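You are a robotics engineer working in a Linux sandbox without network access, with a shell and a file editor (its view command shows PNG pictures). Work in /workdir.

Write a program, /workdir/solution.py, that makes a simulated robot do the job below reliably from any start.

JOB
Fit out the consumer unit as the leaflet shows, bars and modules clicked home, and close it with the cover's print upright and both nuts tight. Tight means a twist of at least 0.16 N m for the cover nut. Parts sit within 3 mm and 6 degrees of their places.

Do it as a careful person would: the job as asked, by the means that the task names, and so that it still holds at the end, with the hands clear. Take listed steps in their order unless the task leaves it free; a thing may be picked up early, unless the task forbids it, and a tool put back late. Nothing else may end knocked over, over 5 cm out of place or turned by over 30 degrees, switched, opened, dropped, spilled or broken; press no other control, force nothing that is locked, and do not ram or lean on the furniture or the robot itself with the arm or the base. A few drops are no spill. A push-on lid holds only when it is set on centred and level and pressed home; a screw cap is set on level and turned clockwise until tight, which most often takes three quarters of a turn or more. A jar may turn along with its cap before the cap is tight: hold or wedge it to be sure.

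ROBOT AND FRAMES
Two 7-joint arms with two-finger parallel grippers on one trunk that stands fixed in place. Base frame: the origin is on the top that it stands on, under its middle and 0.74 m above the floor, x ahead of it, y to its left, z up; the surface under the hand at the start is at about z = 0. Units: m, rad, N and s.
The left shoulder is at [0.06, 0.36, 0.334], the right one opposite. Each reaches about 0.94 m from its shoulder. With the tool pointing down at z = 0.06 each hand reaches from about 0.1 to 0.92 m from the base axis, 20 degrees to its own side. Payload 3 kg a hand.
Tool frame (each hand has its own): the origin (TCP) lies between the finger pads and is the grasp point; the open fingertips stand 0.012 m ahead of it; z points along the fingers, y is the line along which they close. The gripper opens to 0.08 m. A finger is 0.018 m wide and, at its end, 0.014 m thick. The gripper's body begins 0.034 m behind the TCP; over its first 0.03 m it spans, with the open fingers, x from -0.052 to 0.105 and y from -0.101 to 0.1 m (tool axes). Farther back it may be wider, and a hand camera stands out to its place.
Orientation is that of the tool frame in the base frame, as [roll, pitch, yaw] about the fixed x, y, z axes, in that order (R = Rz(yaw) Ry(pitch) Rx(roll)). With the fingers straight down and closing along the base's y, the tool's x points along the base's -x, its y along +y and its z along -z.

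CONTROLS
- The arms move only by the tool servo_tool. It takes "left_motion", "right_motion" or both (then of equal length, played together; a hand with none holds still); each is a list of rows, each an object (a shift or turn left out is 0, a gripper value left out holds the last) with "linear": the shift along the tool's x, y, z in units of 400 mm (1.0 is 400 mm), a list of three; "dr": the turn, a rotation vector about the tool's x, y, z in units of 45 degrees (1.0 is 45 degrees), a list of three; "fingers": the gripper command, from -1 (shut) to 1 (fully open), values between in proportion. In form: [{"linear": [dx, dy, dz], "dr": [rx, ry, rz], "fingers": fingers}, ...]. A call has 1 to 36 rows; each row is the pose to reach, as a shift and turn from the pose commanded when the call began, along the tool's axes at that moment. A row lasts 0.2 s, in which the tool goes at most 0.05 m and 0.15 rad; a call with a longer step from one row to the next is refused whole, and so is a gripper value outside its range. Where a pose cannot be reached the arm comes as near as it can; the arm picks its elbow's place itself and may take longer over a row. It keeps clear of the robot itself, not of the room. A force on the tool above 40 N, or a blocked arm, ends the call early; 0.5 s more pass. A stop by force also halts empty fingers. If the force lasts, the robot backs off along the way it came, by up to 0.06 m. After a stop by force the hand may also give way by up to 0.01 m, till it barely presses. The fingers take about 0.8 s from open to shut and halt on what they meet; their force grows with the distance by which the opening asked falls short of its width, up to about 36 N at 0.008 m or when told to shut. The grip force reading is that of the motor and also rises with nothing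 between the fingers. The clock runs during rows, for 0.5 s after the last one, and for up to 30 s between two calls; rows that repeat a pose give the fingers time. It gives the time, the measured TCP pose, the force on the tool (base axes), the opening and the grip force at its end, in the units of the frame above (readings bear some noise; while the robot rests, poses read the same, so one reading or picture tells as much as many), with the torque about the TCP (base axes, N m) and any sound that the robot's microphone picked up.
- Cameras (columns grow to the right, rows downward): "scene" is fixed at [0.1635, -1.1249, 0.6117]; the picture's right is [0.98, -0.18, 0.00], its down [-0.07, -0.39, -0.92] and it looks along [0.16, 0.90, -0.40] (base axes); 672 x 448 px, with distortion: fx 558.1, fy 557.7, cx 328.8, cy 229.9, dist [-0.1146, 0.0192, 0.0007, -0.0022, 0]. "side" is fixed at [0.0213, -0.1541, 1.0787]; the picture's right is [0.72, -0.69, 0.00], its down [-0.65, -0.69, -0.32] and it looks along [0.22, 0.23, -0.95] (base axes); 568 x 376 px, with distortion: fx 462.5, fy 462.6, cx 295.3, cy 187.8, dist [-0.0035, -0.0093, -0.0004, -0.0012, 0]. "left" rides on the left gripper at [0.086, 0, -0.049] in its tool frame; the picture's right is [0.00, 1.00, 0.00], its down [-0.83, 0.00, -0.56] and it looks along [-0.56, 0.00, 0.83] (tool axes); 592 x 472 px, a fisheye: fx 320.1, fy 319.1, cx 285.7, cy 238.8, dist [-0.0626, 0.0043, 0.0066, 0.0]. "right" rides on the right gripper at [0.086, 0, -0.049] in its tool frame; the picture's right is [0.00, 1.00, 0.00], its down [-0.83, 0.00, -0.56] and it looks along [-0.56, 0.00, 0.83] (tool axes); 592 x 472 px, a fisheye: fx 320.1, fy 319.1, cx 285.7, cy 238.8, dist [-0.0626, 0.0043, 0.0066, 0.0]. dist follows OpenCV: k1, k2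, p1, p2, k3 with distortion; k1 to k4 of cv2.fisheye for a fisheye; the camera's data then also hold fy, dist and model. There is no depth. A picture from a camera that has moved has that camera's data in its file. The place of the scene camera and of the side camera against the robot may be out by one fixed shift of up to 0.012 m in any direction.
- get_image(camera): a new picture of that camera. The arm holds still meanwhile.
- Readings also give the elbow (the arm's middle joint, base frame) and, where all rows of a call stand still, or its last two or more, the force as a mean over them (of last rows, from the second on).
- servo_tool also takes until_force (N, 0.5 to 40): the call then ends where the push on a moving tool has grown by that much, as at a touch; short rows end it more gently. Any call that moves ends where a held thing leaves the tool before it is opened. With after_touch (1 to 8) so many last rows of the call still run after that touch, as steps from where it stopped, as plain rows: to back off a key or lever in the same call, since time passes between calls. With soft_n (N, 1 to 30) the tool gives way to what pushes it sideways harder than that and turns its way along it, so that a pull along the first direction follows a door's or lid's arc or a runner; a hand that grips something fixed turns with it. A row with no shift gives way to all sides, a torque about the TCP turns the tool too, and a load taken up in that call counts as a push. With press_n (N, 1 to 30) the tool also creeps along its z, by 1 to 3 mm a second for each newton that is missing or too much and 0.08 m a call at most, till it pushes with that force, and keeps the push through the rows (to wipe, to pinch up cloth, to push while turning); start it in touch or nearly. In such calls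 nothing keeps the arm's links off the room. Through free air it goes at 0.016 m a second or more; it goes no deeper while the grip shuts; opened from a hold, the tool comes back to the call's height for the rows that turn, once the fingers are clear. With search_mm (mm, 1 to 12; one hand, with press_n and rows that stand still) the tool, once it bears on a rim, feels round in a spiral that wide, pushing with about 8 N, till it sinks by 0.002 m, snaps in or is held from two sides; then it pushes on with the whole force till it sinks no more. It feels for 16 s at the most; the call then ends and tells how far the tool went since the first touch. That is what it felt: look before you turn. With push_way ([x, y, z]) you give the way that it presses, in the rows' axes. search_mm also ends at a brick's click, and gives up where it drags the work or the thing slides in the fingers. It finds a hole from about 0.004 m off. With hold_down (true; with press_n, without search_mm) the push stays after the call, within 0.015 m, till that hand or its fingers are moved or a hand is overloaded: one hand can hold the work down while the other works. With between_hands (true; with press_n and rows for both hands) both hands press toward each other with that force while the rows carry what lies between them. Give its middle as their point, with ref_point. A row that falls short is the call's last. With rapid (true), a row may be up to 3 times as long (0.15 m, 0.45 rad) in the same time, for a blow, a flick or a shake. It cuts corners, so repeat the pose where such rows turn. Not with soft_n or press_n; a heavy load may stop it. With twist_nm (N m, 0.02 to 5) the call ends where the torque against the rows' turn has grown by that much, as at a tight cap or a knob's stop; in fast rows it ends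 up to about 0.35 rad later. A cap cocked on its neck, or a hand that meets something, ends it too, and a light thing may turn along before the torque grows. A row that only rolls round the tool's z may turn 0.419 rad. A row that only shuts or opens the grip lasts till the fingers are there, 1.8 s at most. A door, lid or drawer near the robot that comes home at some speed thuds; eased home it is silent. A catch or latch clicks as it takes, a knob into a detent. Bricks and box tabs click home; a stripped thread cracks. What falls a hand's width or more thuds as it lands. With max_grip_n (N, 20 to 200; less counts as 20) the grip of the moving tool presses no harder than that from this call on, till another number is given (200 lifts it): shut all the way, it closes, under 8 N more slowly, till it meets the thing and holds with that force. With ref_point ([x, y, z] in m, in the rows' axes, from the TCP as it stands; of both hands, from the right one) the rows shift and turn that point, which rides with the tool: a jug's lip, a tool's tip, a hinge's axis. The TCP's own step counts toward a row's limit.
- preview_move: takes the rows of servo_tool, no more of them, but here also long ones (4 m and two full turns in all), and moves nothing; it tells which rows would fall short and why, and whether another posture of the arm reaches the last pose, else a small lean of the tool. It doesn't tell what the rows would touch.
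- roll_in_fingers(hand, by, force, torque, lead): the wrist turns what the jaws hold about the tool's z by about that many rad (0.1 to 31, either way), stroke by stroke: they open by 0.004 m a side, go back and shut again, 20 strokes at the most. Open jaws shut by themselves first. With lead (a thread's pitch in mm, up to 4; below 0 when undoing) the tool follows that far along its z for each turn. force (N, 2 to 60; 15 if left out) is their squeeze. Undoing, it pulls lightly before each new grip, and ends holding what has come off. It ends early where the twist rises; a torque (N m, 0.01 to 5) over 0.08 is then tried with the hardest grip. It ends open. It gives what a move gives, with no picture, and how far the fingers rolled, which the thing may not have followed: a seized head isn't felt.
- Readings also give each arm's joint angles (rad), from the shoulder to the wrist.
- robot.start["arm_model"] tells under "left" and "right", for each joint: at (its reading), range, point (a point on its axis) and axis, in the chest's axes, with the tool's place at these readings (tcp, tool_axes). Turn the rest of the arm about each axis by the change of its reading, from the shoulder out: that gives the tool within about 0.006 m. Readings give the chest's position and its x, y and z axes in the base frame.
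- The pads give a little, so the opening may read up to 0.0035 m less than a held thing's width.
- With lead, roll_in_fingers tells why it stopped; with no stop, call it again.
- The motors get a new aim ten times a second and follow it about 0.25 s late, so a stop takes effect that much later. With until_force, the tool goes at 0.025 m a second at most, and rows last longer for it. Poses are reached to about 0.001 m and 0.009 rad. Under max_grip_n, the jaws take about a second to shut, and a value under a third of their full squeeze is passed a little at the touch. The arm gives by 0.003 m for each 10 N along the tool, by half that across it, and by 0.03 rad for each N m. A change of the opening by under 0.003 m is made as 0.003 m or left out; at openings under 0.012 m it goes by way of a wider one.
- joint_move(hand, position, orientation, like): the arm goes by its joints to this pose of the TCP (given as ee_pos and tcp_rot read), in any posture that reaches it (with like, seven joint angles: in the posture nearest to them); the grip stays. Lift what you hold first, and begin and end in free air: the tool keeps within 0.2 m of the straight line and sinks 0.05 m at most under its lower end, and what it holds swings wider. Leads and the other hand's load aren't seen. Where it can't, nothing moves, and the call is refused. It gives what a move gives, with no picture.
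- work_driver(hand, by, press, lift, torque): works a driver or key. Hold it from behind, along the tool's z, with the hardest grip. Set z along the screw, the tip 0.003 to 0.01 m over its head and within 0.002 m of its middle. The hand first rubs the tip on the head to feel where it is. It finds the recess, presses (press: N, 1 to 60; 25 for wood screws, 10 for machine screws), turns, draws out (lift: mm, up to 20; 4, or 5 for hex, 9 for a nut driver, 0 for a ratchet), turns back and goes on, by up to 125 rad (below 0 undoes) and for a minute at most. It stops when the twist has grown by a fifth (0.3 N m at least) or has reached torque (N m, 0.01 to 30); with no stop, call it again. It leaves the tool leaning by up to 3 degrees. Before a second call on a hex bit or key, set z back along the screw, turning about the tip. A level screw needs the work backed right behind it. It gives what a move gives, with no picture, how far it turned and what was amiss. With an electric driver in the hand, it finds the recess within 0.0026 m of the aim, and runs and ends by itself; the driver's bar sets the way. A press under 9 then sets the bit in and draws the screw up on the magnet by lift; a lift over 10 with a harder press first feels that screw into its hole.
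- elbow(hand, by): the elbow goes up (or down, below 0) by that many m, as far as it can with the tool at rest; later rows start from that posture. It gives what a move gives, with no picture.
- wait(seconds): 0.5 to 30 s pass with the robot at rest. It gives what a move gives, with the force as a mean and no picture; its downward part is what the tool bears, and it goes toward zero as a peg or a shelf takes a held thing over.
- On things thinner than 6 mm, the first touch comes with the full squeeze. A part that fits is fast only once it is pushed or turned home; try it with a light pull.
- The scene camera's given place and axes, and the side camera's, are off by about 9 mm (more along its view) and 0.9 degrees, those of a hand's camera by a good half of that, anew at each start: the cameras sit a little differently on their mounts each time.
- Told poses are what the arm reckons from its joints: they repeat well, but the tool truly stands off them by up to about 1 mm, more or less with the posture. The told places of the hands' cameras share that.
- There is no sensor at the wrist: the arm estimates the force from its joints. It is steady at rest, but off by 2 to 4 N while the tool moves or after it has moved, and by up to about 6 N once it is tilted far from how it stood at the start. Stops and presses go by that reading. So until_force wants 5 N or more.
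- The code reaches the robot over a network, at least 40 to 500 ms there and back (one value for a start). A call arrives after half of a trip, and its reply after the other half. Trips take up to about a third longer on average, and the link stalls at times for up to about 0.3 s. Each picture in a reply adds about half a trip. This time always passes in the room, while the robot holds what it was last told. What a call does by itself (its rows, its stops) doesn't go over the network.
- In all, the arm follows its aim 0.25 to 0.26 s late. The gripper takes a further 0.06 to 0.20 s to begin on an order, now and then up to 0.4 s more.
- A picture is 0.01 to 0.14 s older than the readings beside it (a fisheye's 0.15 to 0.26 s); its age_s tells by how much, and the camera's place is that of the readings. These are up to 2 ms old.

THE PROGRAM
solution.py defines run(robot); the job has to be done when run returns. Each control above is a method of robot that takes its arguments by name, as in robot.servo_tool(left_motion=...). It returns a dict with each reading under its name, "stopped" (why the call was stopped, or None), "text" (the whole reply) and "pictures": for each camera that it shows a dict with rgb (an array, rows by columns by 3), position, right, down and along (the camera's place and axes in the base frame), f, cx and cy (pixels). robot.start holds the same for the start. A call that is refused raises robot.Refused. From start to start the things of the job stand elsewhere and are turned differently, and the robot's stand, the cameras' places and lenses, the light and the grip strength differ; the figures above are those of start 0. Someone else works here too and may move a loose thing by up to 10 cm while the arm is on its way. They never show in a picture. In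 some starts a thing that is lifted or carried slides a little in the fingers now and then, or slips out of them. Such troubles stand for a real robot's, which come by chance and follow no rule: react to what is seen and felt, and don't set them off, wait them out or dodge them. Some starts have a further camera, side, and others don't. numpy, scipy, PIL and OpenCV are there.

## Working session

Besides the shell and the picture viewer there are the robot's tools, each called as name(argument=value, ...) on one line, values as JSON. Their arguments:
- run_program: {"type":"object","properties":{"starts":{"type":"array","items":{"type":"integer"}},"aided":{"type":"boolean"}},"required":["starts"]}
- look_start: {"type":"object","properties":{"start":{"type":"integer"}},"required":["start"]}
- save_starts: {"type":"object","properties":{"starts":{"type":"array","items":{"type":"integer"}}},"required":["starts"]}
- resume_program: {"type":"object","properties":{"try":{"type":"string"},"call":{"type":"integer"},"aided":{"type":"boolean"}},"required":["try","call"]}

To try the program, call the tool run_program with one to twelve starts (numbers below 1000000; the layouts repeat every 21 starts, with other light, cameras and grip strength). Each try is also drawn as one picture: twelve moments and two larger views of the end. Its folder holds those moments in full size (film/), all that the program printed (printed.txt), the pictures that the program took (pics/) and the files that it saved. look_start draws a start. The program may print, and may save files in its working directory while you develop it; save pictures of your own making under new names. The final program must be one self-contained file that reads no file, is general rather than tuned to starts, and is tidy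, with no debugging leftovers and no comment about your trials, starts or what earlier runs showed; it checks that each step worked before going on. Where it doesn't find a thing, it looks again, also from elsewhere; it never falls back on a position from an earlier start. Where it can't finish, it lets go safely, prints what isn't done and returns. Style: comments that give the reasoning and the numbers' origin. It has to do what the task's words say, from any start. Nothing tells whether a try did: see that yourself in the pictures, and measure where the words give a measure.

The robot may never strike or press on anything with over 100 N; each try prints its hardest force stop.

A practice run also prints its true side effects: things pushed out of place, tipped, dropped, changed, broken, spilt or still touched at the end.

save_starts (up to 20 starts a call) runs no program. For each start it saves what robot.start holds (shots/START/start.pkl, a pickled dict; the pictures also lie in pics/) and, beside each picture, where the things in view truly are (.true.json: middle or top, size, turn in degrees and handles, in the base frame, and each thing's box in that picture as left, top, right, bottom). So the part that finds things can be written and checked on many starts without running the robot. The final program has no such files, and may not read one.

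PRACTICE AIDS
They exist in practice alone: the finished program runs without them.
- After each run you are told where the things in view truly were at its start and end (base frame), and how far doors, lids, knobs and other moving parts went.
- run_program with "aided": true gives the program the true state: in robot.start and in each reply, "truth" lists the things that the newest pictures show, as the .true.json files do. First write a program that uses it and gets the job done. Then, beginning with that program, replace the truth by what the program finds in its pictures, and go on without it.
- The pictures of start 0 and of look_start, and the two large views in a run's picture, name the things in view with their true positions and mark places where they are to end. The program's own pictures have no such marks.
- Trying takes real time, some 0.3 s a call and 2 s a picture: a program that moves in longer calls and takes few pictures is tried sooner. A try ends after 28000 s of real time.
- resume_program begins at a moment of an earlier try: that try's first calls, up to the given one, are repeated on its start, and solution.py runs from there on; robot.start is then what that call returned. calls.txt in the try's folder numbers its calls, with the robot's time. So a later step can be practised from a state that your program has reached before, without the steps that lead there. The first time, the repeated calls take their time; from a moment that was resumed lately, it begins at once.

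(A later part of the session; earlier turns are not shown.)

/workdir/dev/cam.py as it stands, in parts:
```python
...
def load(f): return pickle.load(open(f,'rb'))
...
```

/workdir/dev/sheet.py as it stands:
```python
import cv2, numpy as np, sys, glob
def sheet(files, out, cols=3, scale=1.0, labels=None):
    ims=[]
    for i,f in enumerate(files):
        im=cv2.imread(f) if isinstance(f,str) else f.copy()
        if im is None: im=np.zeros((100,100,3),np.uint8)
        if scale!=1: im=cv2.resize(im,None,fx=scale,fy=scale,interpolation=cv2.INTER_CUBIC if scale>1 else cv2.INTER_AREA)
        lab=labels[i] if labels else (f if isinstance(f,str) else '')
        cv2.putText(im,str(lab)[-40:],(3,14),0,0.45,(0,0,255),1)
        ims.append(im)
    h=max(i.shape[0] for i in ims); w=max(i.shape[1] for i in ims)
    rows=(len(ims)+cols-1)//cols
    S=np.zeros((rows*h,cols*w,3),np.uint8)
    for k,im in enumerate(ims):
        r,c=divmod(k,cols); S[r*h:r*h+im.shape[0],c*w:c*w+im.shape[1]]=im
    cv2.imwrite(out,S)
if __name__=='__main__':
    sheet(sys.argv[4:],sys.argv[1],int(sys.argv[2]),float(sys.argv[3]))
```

View /workdir/view/R.png

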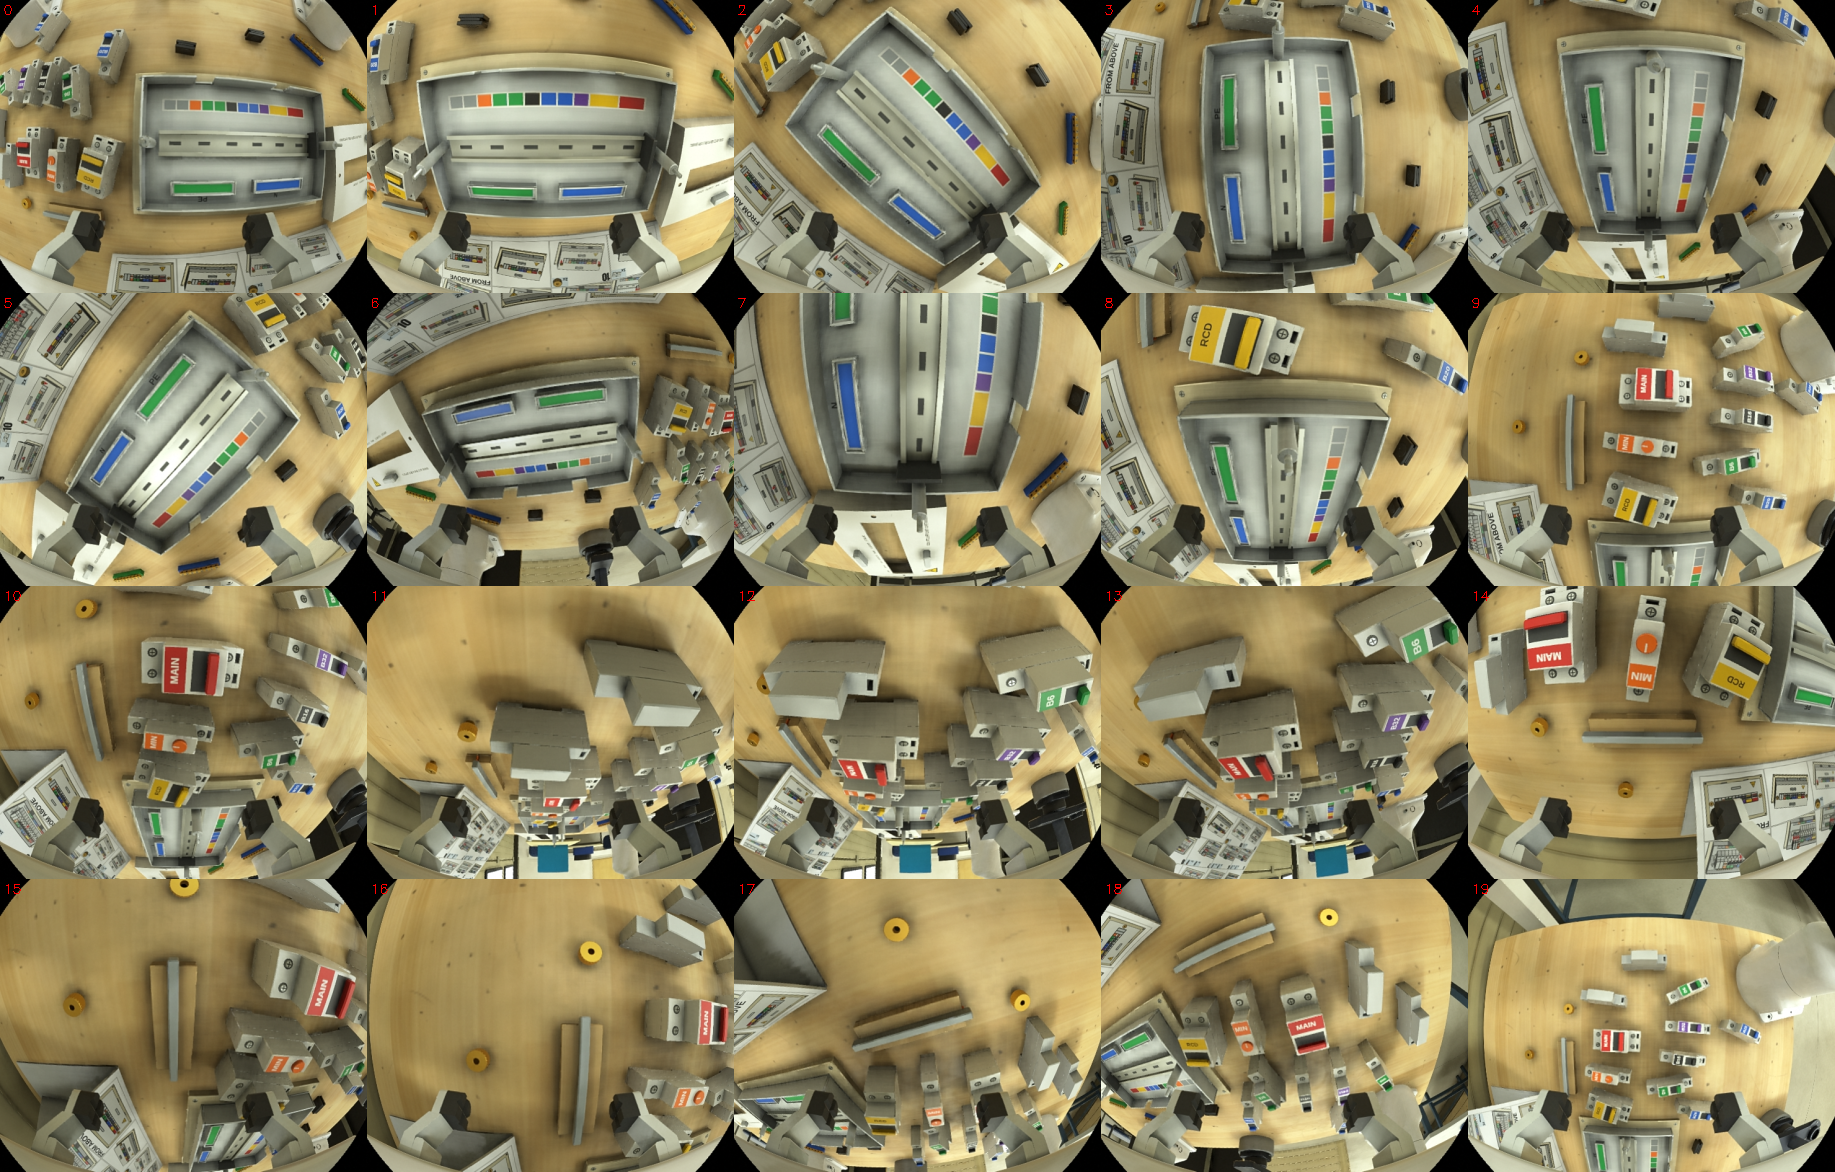

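View /workdir/view/L.png

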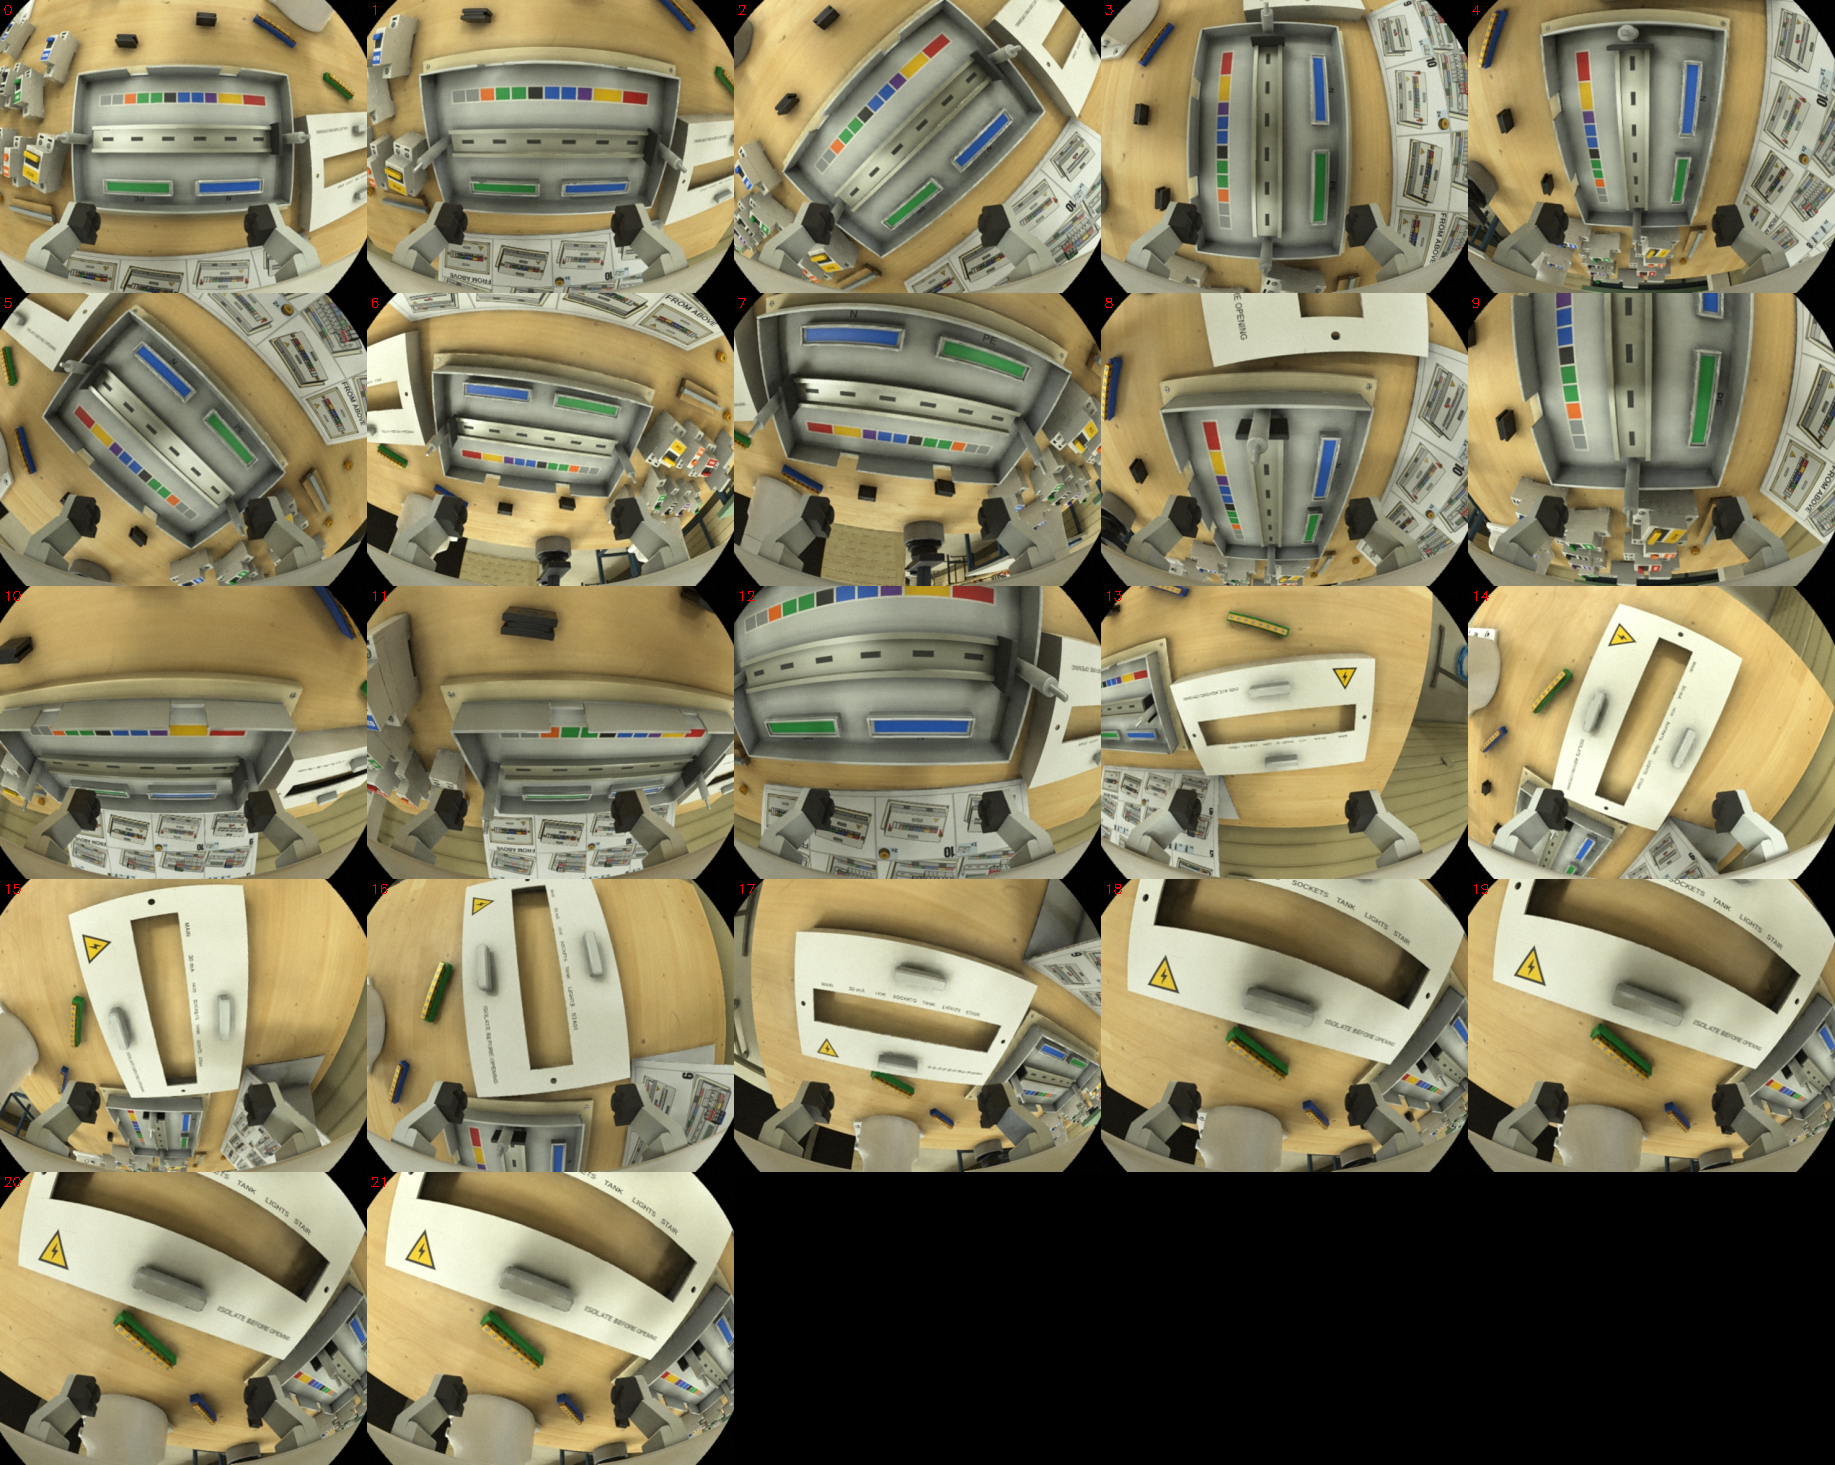

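```bash
cd /workdir; cat dev/e4.py; cat runs/008_start0/printed.txt | head -70; python3 - <<'E'
import json,glob,collections,numpy as np,cv2,sys,pickle
sys.path.insert(0,'dev')
from sheet import sheet
ims=[]; LAY={}
for s in range(20):
    seen={}
    for f in glob.glob(f'shots/{s}/pics/*.true.json'):
        for t in json.load(open(f))['things']:
            seen[(t['name'],tuple(t['centre']))]=t
    LAY[s]=list(seen.values())
    im=np.full((300,560,3),255,np.uint8)
    P=lambda x,y:(int(280-y*420),int(290-x*420))
    for sg in(-1,1):
        for r in (0.1,0.2,0.3): cv2.circle(im,P(0.06,sg*0.36),int(r*420),(200,200,200),1)
    for t in seen.values():
        c=t['centre']; a=np.radians(t['yaw']); sx,sy=t['size'][0]/2,t['size'][1]/2
        pts=np.array([P(c[0]+np.cos(a)*u-np.sin(a)*v,c[1]+np.sin(a)*u+np.cos(a)*v) for u,v in[(-sx,-sy),(sx,-sy),(sx,sy),(-sx,sy)]])
        n=t['name']; col=(0,0,0)
        for k,v in dict(red=(0,0,255),yellow=(0,200,255),purple=(200,0,150),blue=(255,100,0),green=(0,160,0),stair=(0,120,255),blank=(150,150,150),neutral=(255,0,0),earth=(0,200,0)).items():
            if k in n: col=v
        cv2.polylines(im,[pts],True,col,2)
        if 'comb' in n:
            y=c[1]+0.27; cv2.rectangle(im,P(0.27,y+0.145),P(0.45,y-0.145),(100,100,100),1)
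    ims.append(im)
pickle.dump(LAY,open('dev/lay.pkl','wb'))
sheet(ims,'view/lay.png',4,0.85,[str(i) for i in range(20)])
print(LAY[0])
E
```

```text
OBJ=[(0, 'cable', 0.166, 0.137, 0.024, -92.0), (0, 'cable', 0.208, 0.014, 0.024, -101.0), (0, 'neutr', 0.164, 0.264, 0.027, -122.0), (0, 'earth', 0.252, 0.406, 0.027, -110.0), (0, 'red m', 0.376, -0.231, 0.06, -92.0), (0, 'yello', 0.394, -0.103, 0.06, -107.0), (0, 'purpl', 0.251, -0.254, 0.06, -94.0), (0, 'blue ', 0.224, -0.096, 0.06, -100.0), (0, 'blue ', 0.137, -0.246, 0.06, -113.0), (0, 'black', 0.259, -0.199, 0.06, -97.0), (0, 'green', 0.25, -0.321, 0.06, -65.0), (0, 'green', 0.282, -0.149, 0.06, -80.0), (0, 'stair', 0.393, -0.168, 0.06, -98.0), (0, 'blank', 0.402, -0.306, 0.06, -99.0), (1, 'cable', 0.179, 0.039, 0.024, -79.0), (1, 'cable', 0.204, -0.055, 0.024, -119.0), (1, 'neutr', 0.17, 0.242, 0.027, -56.0), (1, 'earth', 0.221, 0.338, 0.027, -115.0), (1, 'red m', 0.393, -0.284, 0.06, -80.0), (1, 'yello', 0.396, -0.162, 0.06, -87.0), (1, 'purpl', 0.22, -0.301, 0.06, -81.0), (1, 'blue ', 0.184, -0.128, 0.06, -83.0), (1, 'blue ', 0.239, -0.354, 0.06, -84.0), (1, 'black', 0.183, -0.242, 0.06, -92.0), (1, 'green', 0.364, -0.444, 0.06, -91.0), (1, 'green', 0.297, -0.143, 0.06, -117.0), (1, 'stair', 0.385, -0.207, 0.06, -93.0), (1, 'blank', 0.368, -0.344, 0.06, -98.0), (2, 'cable', 0.194, -0.015, 0.024, -90.0), (2, 'cable', 0.201, -0.072, 0.024, -90.0), (2, 'neutr', 0.117, 0.173, 0.027, -86.0), (2, 'earth', 0.21, 0.306, 0.027, -92.0), (2, 'red m', 0.411, -0.343, 0.06, -80.0), (2, 'yello', 0.386, -0.224, 0.06, -99.0), (2, 'purpl', 0.151, -0.215, 0.06, -76.0), (2, 'blue ', 0.264, -0.203, 0.06, -102.0), (2, 'blue ', 0.222, -0.361, 0.06, -85.0), (2, 'black', 0.288, -0.307, 0.06, -93.0), (2, 'green', 0.287, -0.428, 0.06, -93.0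), (2, 'green', 0.228, -0.269, 0.06, -91.0), (2, 'stair', 0.403, -0.276, 0.06, -92.0), (2, 'blank', 0.4, -0.403, 0.06, -86.0), (3, 'cable', 0.191, 0.037, 0.024, -68.0), (3, 'cable', 0.235, -0.021, 0.024, -76.0), (3, 'neutr', 0.17, 0.193, 0.027, -102.0), (3, 'earth', 0.201, 0.446, 0.027, -102.0), (3, 'red m', 0.385, -0.306, 0.06, -91.0), (3, 'yello', 0.374, -0.155, 0.06, -91.0), (3, 'purpl', 0.28, -0.302, 0.06, -94.0), (3, 'blue ', 0.268, -0.13, 0.06, -105.0), (3, 'blue ', 0.152, -0.238, 0.06, -103.0), (3, 'black', 0.257, -0.253, 0.06, -91.0), (3, 'green', 0.286, -0.398, 0.06, -120.0), (3, 'green', 0.236, -0.18, 0.06, -86.0), (3, 'stair', 0.405, -0.222, 0.06, -86.0), (3, 'blank', 0.385, -0.356, 0.06, -86.0), (4, 'cable', 0.219, 0.011, 0.024, -123.0), (4, 'cable', 0.239, -0.164, 0.024, -92.0), (4, 'neutr', 0.241, 0.201, 0.027, -75.0), (4, 'earth', 0.169, 0.295, 0.027, -124.0), (4, 'red m', 0.39, -0.381, 0.06, -86.0), (4, 'yello', 0.386, -0.259, 0.06, -87.0), (4, 'purpl', 0.247, -0.392, 0.06, -82.0), (4, 'blue ', 0.18, -0.239, 0.06, -75.0), (4, 'blue ', 0.229, -0.444, 0.06, -99.0), (4, 'black', 0.289, -0.347, 0.06, -82.0), (4, 'green', 0.27, -0.534, 0.06, -65.0), (4, 'green', 0.284, -0.242, 0.06, -110.0), (4, 'stair', 0.401, -0.322, 0.06, -87.0), (4, 'blank', 0.329, -0.448, 0.06, -77.0), (5, 'cable', 0.231, -0.102, 0.024, -75.0), (5, 'cable', 0.238, -0.186, 0.024, -95.0), (5, 'neutr', 0.174, 0.113, 0.027, -67.0), (5, 'earth', 0.225, 0.254, 0.027, -84.0), (5, 'red m', 0.377, -0.443, 0.06, -91.0), (5, 'yello', 0.375, -0.313, 0.06, -94.0), (5, 'purpl', 0.265, -0.448, 0.06, -92.0), (5, 'blue ', 0.15, -0.178, 0.06, -85.0), (5, 'blue ', 0.27, -0.499, 0.06, -105.0), (5, 'black', 0.238, -0.301, 0.06, -93.0), (5, 'green', 0.165, -0.538, 0.06, -116.0), (5, 'green', 0.258, -0.39, 0.06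, -85.0), (5, 'stair', 0.383, -0.368, 0.06, -93.0), (5, 'blank', 0.405, -0.503, 0.06, -72.0), (6, 'cable', 0.165, 0.042, 0.024, -95.0), (6, 'cable', 0.221, 0.144, 0.024, -112.0), (6, 'neutr', 0.254, 0.352, 0.027, -118.0), (6, 'earth', 0.188, 0.44, 0.027, -101.0), (6, 'red m', 0.378, -0.241, 0.06, -78.0), (6, 'yello', 0.379, -0.099, 0.06, -101.0), (6, 'purpl', 0.143, -0.126, 0.06, -57.0), (6, 'blue ', 0.272, -0.078, 0.06, -110.0), (6, 'blue ', 0.193, -0.288, 0.06, -111.0), (6, 'black', 0.25, -0.219, 0.06, -118.0), (6, 'green', 0.281, -0.366, 0.06, -88.0), (6, 'green', 0.269, -0.149, 0.06, -96.0), (6, 'stair', 0.386, -0.156, 0.06, -88.0), (6, 'blank', 0.302, -0.299, 0.06, -100.0), (7, 'cable', 0.165, 0.02, 0.024, -55.0), (7, 'cable', 0.211, 0.028, 0.024, -93.0), (7, 'neutr', 0.257, 0.255, 0.027, -105.0), (7, 'earth', 0.173, 0.373, 0.027, -80.0), (7, 'red m', 0.386, -0.303, 0.06, -86.0), (7, 'yello', 0.394, -0.146, 0.06, -67.0), (7, 'purpl', 0.226, -0.309, 0.06, -93.0), (7, 'blue ', 0.195, -0.093, 0.06, -121.0), (7, 'blue ', 0.285, -0.349, 0.06, -89.0), (7, 'black', 0.146, -0.228, 0.06, -110.0), (7, 'green', 0.251, -0.397, 0.06, -95.0), (7, 'green', 0.25, -0.205, 0.06, -85.0), (7, 'stair', 0.406, -0.249, 0.06, -76.0), (7, 'blank', 0.408, -0.355, 0.06, -91.0), (8, 'cable', 0.181, 0.03, 0.024, -77.0), (8, 'cable', 0.207, -0.084, 0.024, -114.0), (8, 'neutr', 0.202, 0.127, 0.027, -68.0), (8, 'earth', 0.139, 0.228, 0.027, -51.0), (8, 'red m', 0.41, -0.407, 0.06, -85.0), (8, 'yello', 0.416, -0.244, 0.06, -110.0), (8, 'purpl', 0.227, -0.403, 0.06, -77.0), (8, 'blue ', 0.204, -0.184, 0.06, -63.0), (8, 'blue ', 0.29, -0.445, 0.06, -89.0), (8, 'black', 0.163, -0.245, 0.06, -103.0), (8, 'green', 0.238, -0.504, 0.06, -54.0), (8, 'green', 0.22, -0.3, 0.06, -102.0), (8, 'stair', 0.4, -0.307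, 0.06, -79.0), (8, 'blank', 0.402, -0.459, 0.06, -87.0), (9, 'cable', 0.239, -0.076, 0.024, -119.0), (9, 'cable', 0.176, -0.136, 0.024, -72.0), (9, 'neutr', 0.197, 0.132, 0.027, -95.0), (9, 'earth', 0.246, 0.209, 0.027, -81.0), (9, 'red m', 0.381, -0.436, 0.06, -90.0), (9, 'yello', 0.376, -0.322, 0.06, -74.0), (9, 'purpl', 0.277, -0.443, 0.06, -93.0), (9, 'blue ', 0.199, -0.273, 0.06, -73.0), (9, 'blue ', 0.176, -0.449, 0.06, -81.0), (9, 'black', 0.225, -0.399, 0.06, -99.0), (9, 'green', 0.207, -0.505, 0.06, -90.0), (9, 'green', 0.222, -0.345, 0.06, -86.0), (9, 'stair', 0.382, -0.381, 0.06, -92.0), (9, 'blank', 0.349, -0.488, 0.06, -77.0), (10, 'cable', 0.164, 0.1, 0.024, -59.0), (10, 'cable', 0.216, 0.039, 0.024, -79.0), (10, 'neutr', 0.178, 0.227, 0.027, -122.0), (10, 'earth', 0.261, 0.371, 0.027, -97.0), (10, 'red m', 0.382, -0.303, 0.06, -86.0), (10, 'yello', 0.378, -0.172, 0.06, -85.0), (10, 'purpl', 0.153, -0.196, 0.06, -69.0), (10, 'blue ', 0.21, -0.111, 0.06, -75.0), (10, 'blue ', 0.269, -0.299, 0.06, -110.0), (10, 'black', 0.268, -0.161, 0.06, -88.0), (10, 'green', 0.285, -0.419, 0.06, -56.0), (10, 'green', 0.269, -0.233, 0.06, -75.0), (10, 'stair', 0.38, -0.248, 0.06, -81.0), (10, 'blank', 0.401, -0.356, 0.06, -89.0), (11, 'cable', 0.203, -0.007, 0.024, -65.0), (11, 'cable', 0.177, -0.071, 0.024, -70.0), (11, 'neutr', 0.154, 0.222, 0.027, -64.0), (11, 'earth', 0.178, 0.391, 0.027, -62.0), (11, 'red m', 0.394, -0.348, 0.06, -84.0), (11, 'yello', 0.417, -0.206, 0.06, -113.0), (11, 'purpl', 0.242, -0.345, 0.06, -96.0), (11, 'blue ', 0.174, -0.155, 0.06, -51.0), (11, 'blue ', 0.268, -0.402, 0.06, -83.0), (11, 'black', 0.223, -0.304, 0.06, -89.0), (11, 'green', 0.388, -0.497, 0.06, -94.0), (11, 'green', 0.288, -0.221, 0.06, -117.0), (11, 'stair', 0.38, -0.296, 0.06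, -87.0), (11, 'blank', 0.374, -0.401, 0.06, -92.0), (12, 'cable', 0.227, 0.107, 0.024, -86.0), (12, 'cable', 0.188, 0.078, 0.024, -63.0), (12, 'neutr', 0.262, 0.378, 0.027, -84.0), (12, 'earth', 0.176, 0.402, 0.027, -96.0), (12, 'red m', 0.379, -0.242, 0.06, -78.0), (12, 'yello', 0.4, -0.1, 0.06, -84.0), (12, 'purpl', 0.156, -0.212, 0.06, -74.0), (12, 'blue ', 0.256, -0.08, 0.06, -108.0), (12, 'blue ', 0.275, -0.292, 0.06, -107.0), (12, 'black', 0.153, -0.141, 0.06, -74.0), (12, 'green', 0.259, -0.358, 0.06, -71.0), (12, 'green', 0.261, -0.151, 0.06, -82.0), (12, 'stair', 0.394, -0.182, 0.06, -92.0), (12, 'blank', 0.388, -0.304, 0.06, -86.0), (13, 'cable', 0.208, 0.078, 0.024, -117.0), (13, 'cable', 0.214, 0.147, 0.024, -125.0), (13, 'neutr', 0.201, 0.257, 0.027, -96.0), (13, 'earth', 0.257, 0.476, 0.027, -91.0), (13, 'red m', 0.387, -0.25, 0.06, -90.0), (13, 'yello', 0.407, -0.095, 0.06, -106.0), (13, 'purpl', 0.234, -0.236, 0.06, -89.0), (13, 'blue ', 0.254, -0.104, 0.06, -70.0), (13, 'blue ', 0.202, -0.289, 0.06, -84.0), (13, 'black', 0.263, -0.191, 0.06, -90.0), (13, 'green', 0.329, -0.399, 0.06, -106.0), (13, 'green', 0.155, -0.057, 0.06, -119.0), (13, 'stair', 0.379, -0.168, 0.06, -95.0), (13, 'blank', 0.323, -0.311, 0.06, -82.0), (14, 'cable', 0.217, -0.055, 0.024, -74.0), (14, 'cable', 0.216, -0.118, 0.024, -111.0), (14, 'neutr', 0.128, 0.085, 0.027, -87.0), (14, 'earth', 0.145, 0.224, 0.027, -106.0), (14, 'red m', 0.378, -0.429, 0.06, -87.0), (14, 'yello', 0.418, -0.287, 0.06, -82.0), (14, 'purpl', 0.267, -0.447, 0.06, -76.0), (14, 'blue ', 0.303, -0.294, 0.06, -74.0), (14, 'blue ', 0.271, -0.501, 0.06, -92.0), (14, 'black', 0.277, -0.394, 0.06, -90.0), (14, 'green', 0.204, -0.57, 0.06, -95.0), (14, 'green', 0.187, -0.23, 0.06, -80.0), (14, 'stair', 0.387, -0.354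, 0.06, -86.0), (14, 'blank', 0.396, -0.483, 0.06, -81.0), (15, 'cable', 0.229, 0.13, 0.024, -59.0), (15, 'cable', 0.192, 0.05, 0.024, -113.0), (15, 'neutr', 0.166, 0.193, 0.027, -118.0), (15, 'earth', 0.204, 0.464, 0.027, -84.0), (15, 'red m', 0.386, -0.303, 0.06, -98.0), (15, 'yello', 0.389, -0.154, 0.06, -95.0), (15, 'purpl', 0.174, -0.247, 0.06, -80.0), (15, 'blue ', 0.246, -0.139, 0.06, -94.0), (15, 'blue ', 0.217, -0.337, 0.06, -75.0), (15, 'black', 0.288, -0.25, 0.06, -97.0), (15, 'green', 0.335, -0.449, 0.06, -83.0), (15, 'green', 0.143, -0.113, 0.06, -87.0), (15, 'stair', 0.404, -0.23, 0.06, -85.0), (15, 'blank', 0.408, -0.354, 0.06, -90.0), (16, 'cable', 0.175, 0.044, 0.024, -74.0), (16, 'cable', 0.223, -0.015, 0.024, -118.0), (16, 'neutr', 0.243, 0.173, 0.027, -114.0), (16, 'earth', 0.192, 0.413, 0.027, -118.0), (16, 'red m', 0.397, -0.336, 0.06, -92.0), (16, 'yello', 0.397, -0.22, 0.06, -108.0), (16, 'purpl', 0.177, -0.22, 0.06, -125.0), (16, 'blue ', 0.197, -0.129, 0.06, -103.0), (16, 'blue ', 0.284, -0.371, 0.06, -108.0), (16, 'black', 0.276, -0.202, 0.06, -72.0), (16, 'green', 0.264, -0.48, 0.06, -109.0), (16, 'green', 0.272, -0.296, 0.06, -95.0), (16, 'stair', 0.409, -0.281, 0.06, -88.0), (16, 'blank', 0.391, -0.396, 0.06, -99.0), (17, 'cable', 0.236, 0.081, 0.024, -83.0), (17, 'cable', 0.196, 0.117, 0.024, -100.0), (17, 'neutr', 0.241, 0.31, 0.027, -71.0), (17, 'earth', 0.163, 0.45, 0.027, -56.0), (17, 'red m', 0.378, -0.256, 0.06, -85.0), (17, 'yello', 0.379, -0.111, 0.06, -94.0), (17, 'purpl', 0.265, -0.247, 0.06, -108.0), (17, 'blue ', 0.208, -0.028, 0.06, -72.0), (17, 'blue ', 0.255, -0.302, 0.06, -96.0), (17, 'black', 0.155, -0.138, 0.06, -112.0), (17, 'green', 0.282, -0.343, 0.06, -86.0), (17, 'green', 0.258, -0.083, 0.06, -88.0), (17, 'stair', 0.4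, -0.175, 0.06, -100.0), (17, 'blank', 0.386, -0.311, 0.06, -89.0), (18, 'cable', 0.222, 0.048, 0.024, -60.0), (18, 'cable', 0.197, -0.014, 0.024, -124.0), (18, 'neutr', 0.144, 0.148, 0.027, -118.0), (18, 'earth', 0.224, 0.333, 0.027, -75.0), (18, 'red m', 0.408, -0.339, 0.06, -69.0), (18, 'yello', 0.397, -0.186, 0.06, -96.0), (18, 'purpl', 0.275, -0.339, 0.06, -90.0), (18, 'blue ', 0.215, -0.18, 0.06, -95.0), (18, 'blue ', 0.221, -0.377, 0.06, -89.0), (18, 'black', 0.298, -0.294, 0.06, -88.0), (18, 'green', 0.252, -0.452, 0.06, -126.0), (18, 'green', 0.283, -0.251, 0.06, -87.0), (18, 'stair', 0.404, -0.266, 0.06, -96.0), (18, 'blank', 0.392, -0.4, 0.06, -96.0), (19, 'cable', 0.214, 0.066, 0.024, -123.0), (19, 'cable', 0.228, -0.045, 0.024, -112.0), (19, 'neutr', 0.234, 0.214, 0.027, -80.0), (19, 'earth', 0.218, 0.363, 0.027, -61.0), (19, 'red m', 0.401, -0.286, 0.06, -96.0), (19, 'yello', 0.394, -0.15, 0.06, -82.0), (19, 'purpl', 0.262, -0.302, 0.06, -78.0), (19, 'blue ', 0.192, -0.116, 0.06, -94.0), (19, 'blue ', 0.285, -0.356, 0.06, -94.0), (19, 'black', 0.193, -0.243, 0.06, -85.0), (19, 'green', 0.303, -0.438, 0.06, -90.0), (19, 'green', 0.263, -0.182, 0.06, -82.0), (19, 'stair', 0.38, -0.234, 0.06, -91.0), (19, 'blank', 0.406, -0.344, 0.06, -84.0)]
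def run(robot):
    b=Bot(robot); D=np.radians; out=[]
    jm(b,'left',[0.27,0.63,0.38],down(D(50))); jm(b,'right',[0.27,-0.63,0.38],down(D(-50))); b.show('left'); b.show('right')
    for h,sg in (('right',1),('left',-1)):
        jm(b,h,[0.36,0,0.2],down(D(90*sg))); b.show(h)
        p0,R0=b.pose(h)
        for o in OBJ:
            s,n,x,y,z,yaw=o
            d=np.hypot(x-0.06,y+0.36*sg)
            if x>0.33 and d>0.31 and d<0.6: continue
            if d<0.2: continue
            R=down(D(yaw+(180 if sg>0 else 0)))
            rows=[]
            for zz in (0.18,z+0.05,z):
                rows.append({'linear':list(R0.T@(np.array([x,y,zz])-p0)/0.4),'dr':list(Rot.from_matrix(R0.T@R).as_rotvec()/(np.pi/4))})
            r=robot.preview_move(**{h+'_motion':rows})
            out.append((h,o,r['text']))
        jm(b,h,[0.27,-0.63*sg,0.38],down(D(-50*sg)))
    pickle.dump(out,open('prev.pkl','wb'))
   ik [-0.9098 -0.6859  0.      2.5803 -0.0001  1.2472 -0.0373]
   ik [-0.9099 -0.686   0.      2.5802  0.      1.2473 -0.0373]
 left t 5.3 p [0.2698 0.6297 0.3798] rot [ 3.14  -0.002 -2.269] F [2.3, -0.2, -1.3] T [-0.08, 0.18, -0.08] w 0.08 g 0.1 q [-0.895, -0.686, -0.01, 2.58, -0.009, 1.25, -0.028]
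 right t 5.3 p [ 0.2699 -0.63    0.3802] rot [-3.14   0.002  2.265] F [0.1, -0.8, 1.2] T [0.2, 0.01, 0.11] w 0.08 g 0.1 q [-0.897, -0.686, -0.01, 2.58, -0.009, 1.246, -0.024]
   ik [ 0.8762 -0.0278  0.      2.4844  0.0001  0.6849 -0.6946]
 right t 9.2 p [0.3601 0.0005 0.2001] rot [-3.138  0.    -1.574] F [0.0, -3.0, 0.1] T [0.41, -0.12, 0.15] w 0.08 g 0.1 q [0.819, -0.028, 0.059, 2.484, -0.002, 0.682, -0.689]
   ik [-0.9099 -0.686   0.      2.5802  0.      1.2473 -0.0373]
   ik [ 0.8763 -0.0277  0.      2.4845 -0.      0.6848 -0.6947]
 left t 71.3 p [0.3595 0.0002 0.1999] rot [3.14  0.    1.574] F [1.4, -0.1, -0.5] T [-0.19, 0.2, -0.02] w 0.08 g 0.1 q [0.761, -0.03, 0.117, 2.487, 0.003, 0.682, -0.693]
   ik [-0.9098 -0.6859  0.      2.5803 -0.0001  1.2472 -0.0373]
[{'name': 'cable inlet', 'centre': [0.166, 0.137, 0.012], 'size': [0.031, 0.014, 0.024], 'yaw': -92.0, 'tilt': 0, 'foot_top_z': [0.0, 0.024]}, {'name': 'cable inlet', 'centre': [0.208, 0.014, 0.012], 'size': [0.031, 0.014, 0.024], 'yaw': -101.0, 'tilt': 0, 'foot_top_z': [0.0, 0.024]}, {'name': 'comb busbar', 'centre': [0.485, -0.17, 0.015], 'size': [0.124, 0.008, 0.021], 'yaw': -90.0, 'tilt': 0, 'foot_top_z': [0.005, 0.026], 'box': [25, 22, 108, 62]}, {'name': 'consumer unit cover', 'centre': [0.396, 0.43, 0.028], 'size': [0.29, 0.18, 0.056], 'yaw': -83.0, 'tilt': 0, 'foot_top_z': [0.0, 0.056], 'box': [404, -88, 610, 108]}, {'name': 'neutral bar', 'centre': [0.164, 0.264, 0.011], 'size': [0.086, 0.014, 0.022], 'yaw': -122.0, 'tilt': 0, 'foot_top_z': [0.0, 0.022]}, {'name': 'earth bar', 'centre': [0.252, 0.406, 0.011], 'size': [0.086, 0.014, 0.022], 'yaw': -110.0, 'tilt': 0, 'foot_top_z': [0.0, 0.022]}, {'name': 'red main switch', 'centre': [0.376, -0.231, 0.037], 'size': [0.036, 0.082, 0.073], 'yaw': -92.0, 'tilt':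 0, 'foot_top_z': [0.0, 0.073], 'box': [-16, -59, 83, 43]}, {'name': 'yellow trip switch', 'centre': [0.394, -0.103, 0.037], 'size': [0.036, 0.082, 0.073], 'yaw': -107.0, 'tilt': 0, 'foot_top_z': [0.0, 0.073], 'box': [28, -85, 157, 29]}, {'name': 'purple marked breaker', 'centre': [0.251, -0.254, 0.037], 'size': [0.018, 0.082, 0.073], 'yaw': -94.0, 'tilt': 0, 'foot_top_z': [0.0, 0.073]}, {'name': 'blue marked breaker', 'centre': [0.224, -0.096, 0.037], 'size': [0.018, 0.082, 0.073], 'yaw': -100.0, 'tilt': 0, 'foot_top_z': [0.0, 0.073]}, {'name': 'blue marked breaker', 'centre': [0.137, -0.246, 0.037], 'size': [0.018, 0.082, 0.073], 'yaw': -113.0, 'tilt': 0, 'foot_top_z': [0.0, 0.073]}, {'name': 'black marked breaker', 'centre': [0.259, -0.199, 0.037], 'size': [0.018, 0.082, 0.073], 'yaw': -97.0, 'tilt': 0, 'foot_top_z': [0.0, 0.073]}, {'name': 'green marked breaker', 'centre': [0.25, -0.321, 0.037], 'size': [0.018, 0.082, 0.073], 'yaw': -65.0, 'tilt': 0, 'foot_top_z': [0.0, 0.073]}, {'name': 'green marked breaker', 'centre': [0.282, -0.149, 0.037], 'size': [0.018, 0.082, 0.073], 'yaw': -80.0, 'tilt': 0, 'foot_top_z': [0.0, 0.073]}, {'name': 'stair timer module', 'centre': [0.393, -0.168, 0.035], 'size': [0.018, 0.082, 0.07], 'yaw': -98.0, 'tilt': 0, 'foot_top_z': [0.0, 0.07], 'box': [-6, -73, 118, 47]}, {'name': 'blank module', 'centre': [0.402, -0.306, 0.033], 'size': [0.018, 0.082, 0.066], 'yaw': -99.0, 'tilt': 0, 'foot_top_z': [0.0, 0.066], 'box': [-24, -18, 38, 64]}]
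```

View /workdir/view/lay.png

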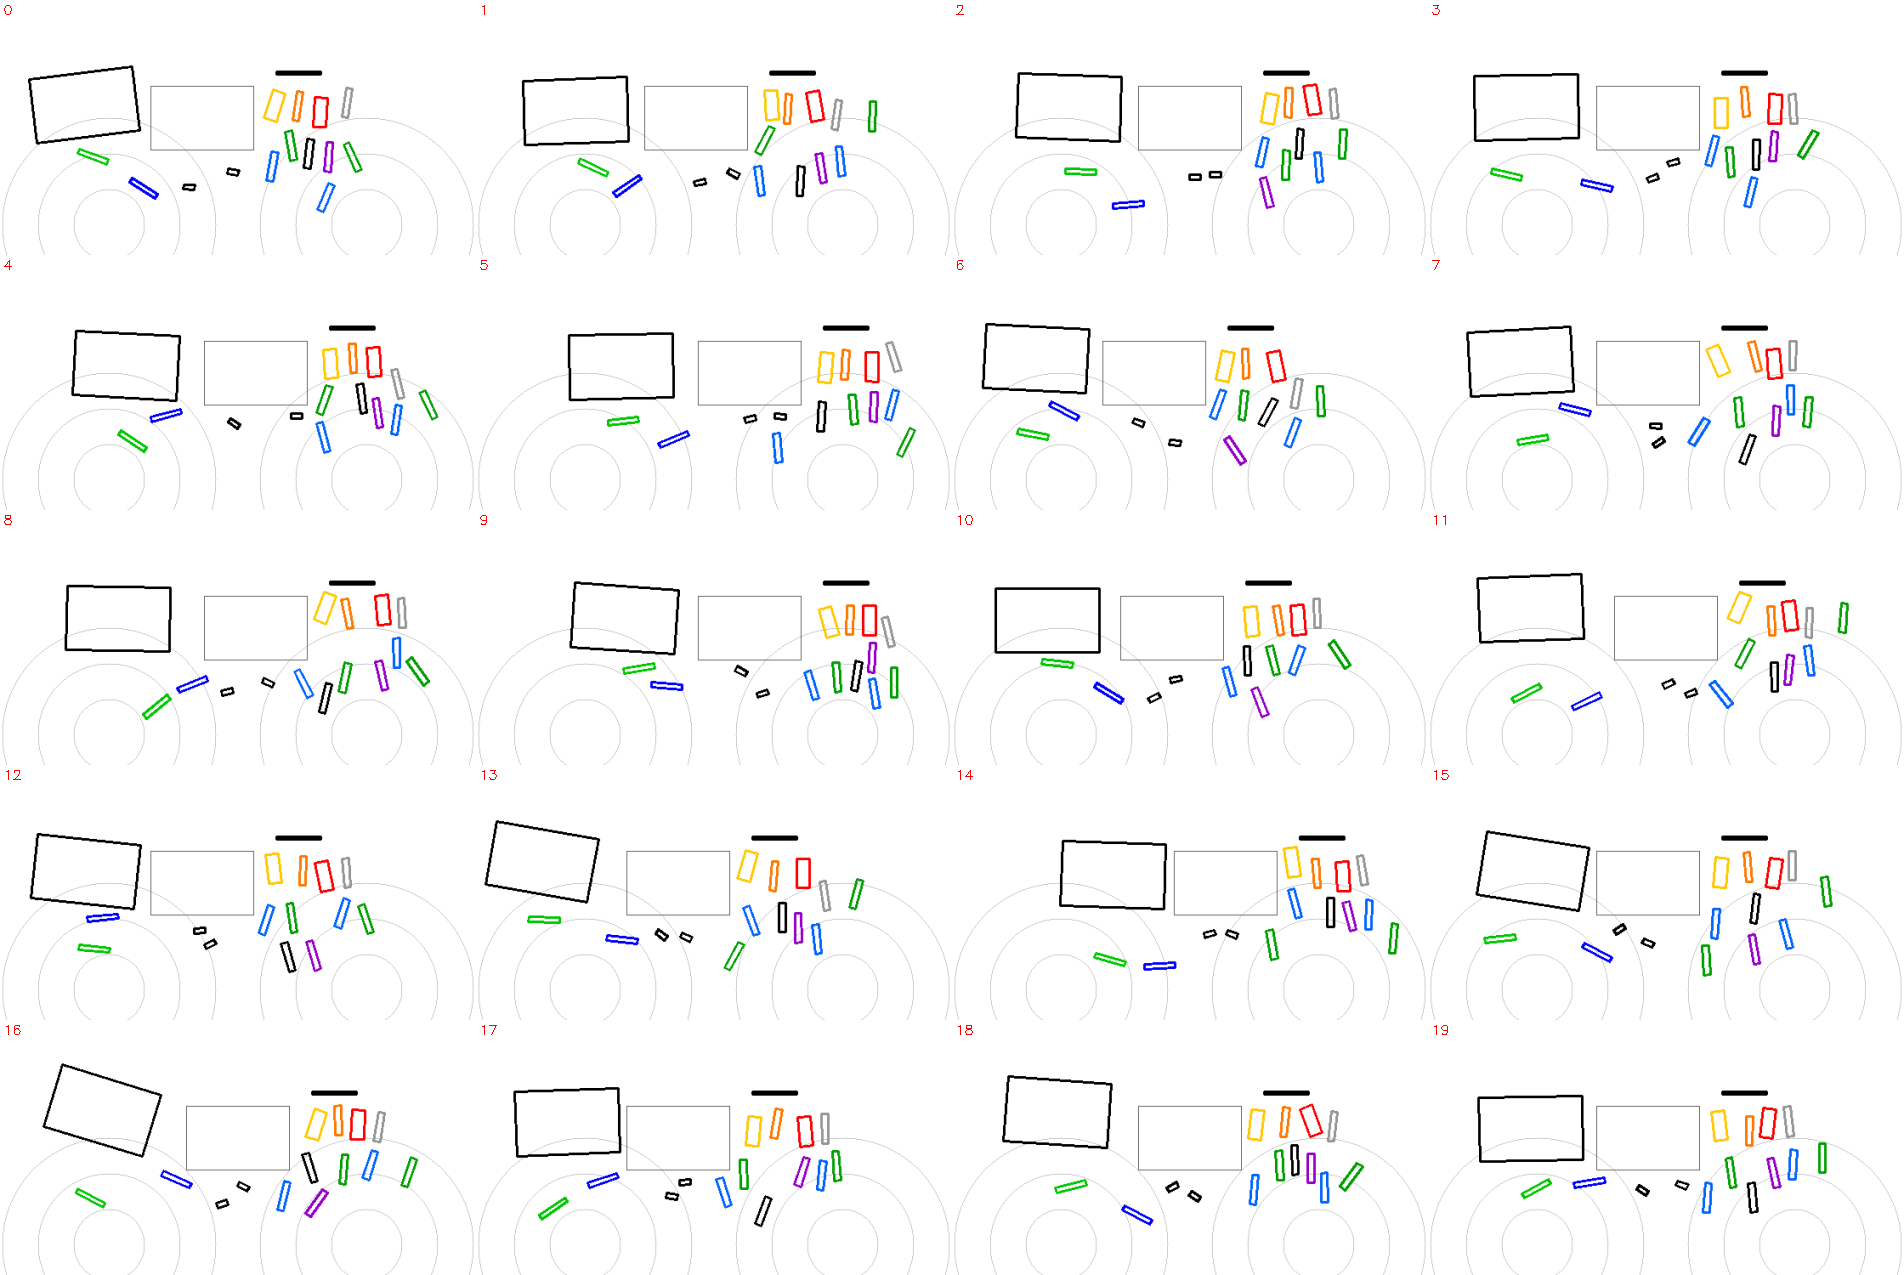

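```bash
cd /workdir; python3 - <<'E'
import pickle,re,collections,numpy as np,cv2
out=pickle.load(open('runs/008_start0/prev.pkl','rb'))
C=collections.Counter(re.sub(r'[-\d.]+','#',t)[-170:] for h,o,t in out)
for k,v in C.most_common(12): print(v,k)
st=pickle.load(open('shots/0/start.pkl','rb'))
print(st['arm_model']['right'])
print(st['arm_model']['left']['axis'])
print([k for k in st])
E
```

```text
232 every row is in reach
44 arm would meet the other arm; short by # m and # rad; no clear posture reaches the last pose from here; it does with the tool turned by [#, #, #] rad about the base axes)
31 right hand would fall short: row #, #, # (row #: the arm would meet the robot's body; short by # m and # rad; another posture of the arm reaches the last pose)
29 left hand would fall short: row #, #, # (row #: the arm would meet the other arm; short by # m and # rad; no clear posture reaches the last pose from here)
17 right hand would fall short: row #, #, # (row #: joint #, # at its end (# is at the shoulder); short by # m and # rad; another posture of the arm reaches the last pose)
15 right hand would fall short: row #, #, # (row #: the arm would meet the other arm; short by # m and # rad; no clear posture reaches the last pose from here)
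11 left hand would fall short: row #, #, # (row #: the arm is stretched; short by # m and # rad; no clear posture reaches the last pose from here)
5 left hand would fall short: row #, #, # (row #: joint #, # at its end (# is at the shoulder); short by # m and # rad; another posture of the arm reaches the last pose)
5 (row #: the arm is stretched; short by # m and # rad; no clear posture reaches the last pose from here; it does with the tool turned by [#, #, #] rad about the base axes)
4 right hand would fall short: row #, # (row #: joint #, # at its end (# is at the shoulder); short by # m and # rad; another posture of the arm reaches the last pose)
3 right hand would fall short: row # (row #: joint # at its end (# is at the shoulder); short by # m and # rad; another posture of the arm reaches the last pose)
3 right hand would fall short: row # (row #: joint #, # at its end (# is at the shoulder); short by # m and # rad; another posture of the arm reaches the last pose)
{'at': [-0.04992, -0.62797, 0.0014, 2.60211, -0.00017, 1.16972, -0.04573], 'range': [[-2.86234, 2.86234], [-1.72788, 1.72788], [-2.86234, 2.86234], [0.10472, 3.03687], [-2.86234, 2.86234], [-0.57596, 3.12414], [-3.64774, 2.07694]], 'point': [[0.06, -0.36, 0.0], [0.06, -0.36, 0.0], [-0.1254, -0.3507, 0.2558], [-0.0587, -0.3539, 0.3042], [0.3264, -0.3728, 0.2294], [0.3264, -0.3728, 0.2294], [0.414, -0.3772, 0.1222]], 'axis': [[0.0, 0.0, 1.0], [0.0499, 0.9988, 0.0], [-0.5868, 0.0293, 0.8092], [0.0488, 0.9988, -0.0008], [0.9186, -0.0452, -0.3925], [0.0487, 0.9988, -0.001], [-0.0023, -0.0009, -1.0]], 'slides': [False, False, False, False, False, False, False], 'tcp': [0.4138, -0.3773, 0.0222], 'tool_axes': [[-1.0, 0.003, 0.0023], [0.003, 1.0, -0.0009], [-0.0023, -0.0009, -1.0]]}
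[[0.0, 0.0, -1.0], [0.3512, 0.9363, 0.0], [-0.2572, 0.0965, -0.9615], [0.4275, 0.9037, -0.0237], [-0.7892, 0.3858, 0.4778], [0.4396, 0.8982, 0.0008], [0.0004, -0.0011, 1.0]]
['stopped', 'text', 'clock', 'left_ee_pos', 'left_tcp_rot', 'left_ft_force', 'left_ft_torque', 'left_gripper_width', 'left_grip_force', 'left_joint angles', 'left_elbow', 'right_ee_pos', 'right_tcp_rot', 'right_ft_force', 'right_ft_torque', 'right_gripper_width', 'right_grip_force', 'right_joint angles', 'right_elbow', 'chest position', 'chest axes', 'pictures', 'arm_model']
```

```bash
cd /workdir; python3 dev/sheet.py view/a.png 2 1.3 shots/0/pics/000_scene.png shots/7/pics/000_scene.png shots/11/pics/000_scene.png shots/9/pics/000_scene.png
```

```text
(no output)
```

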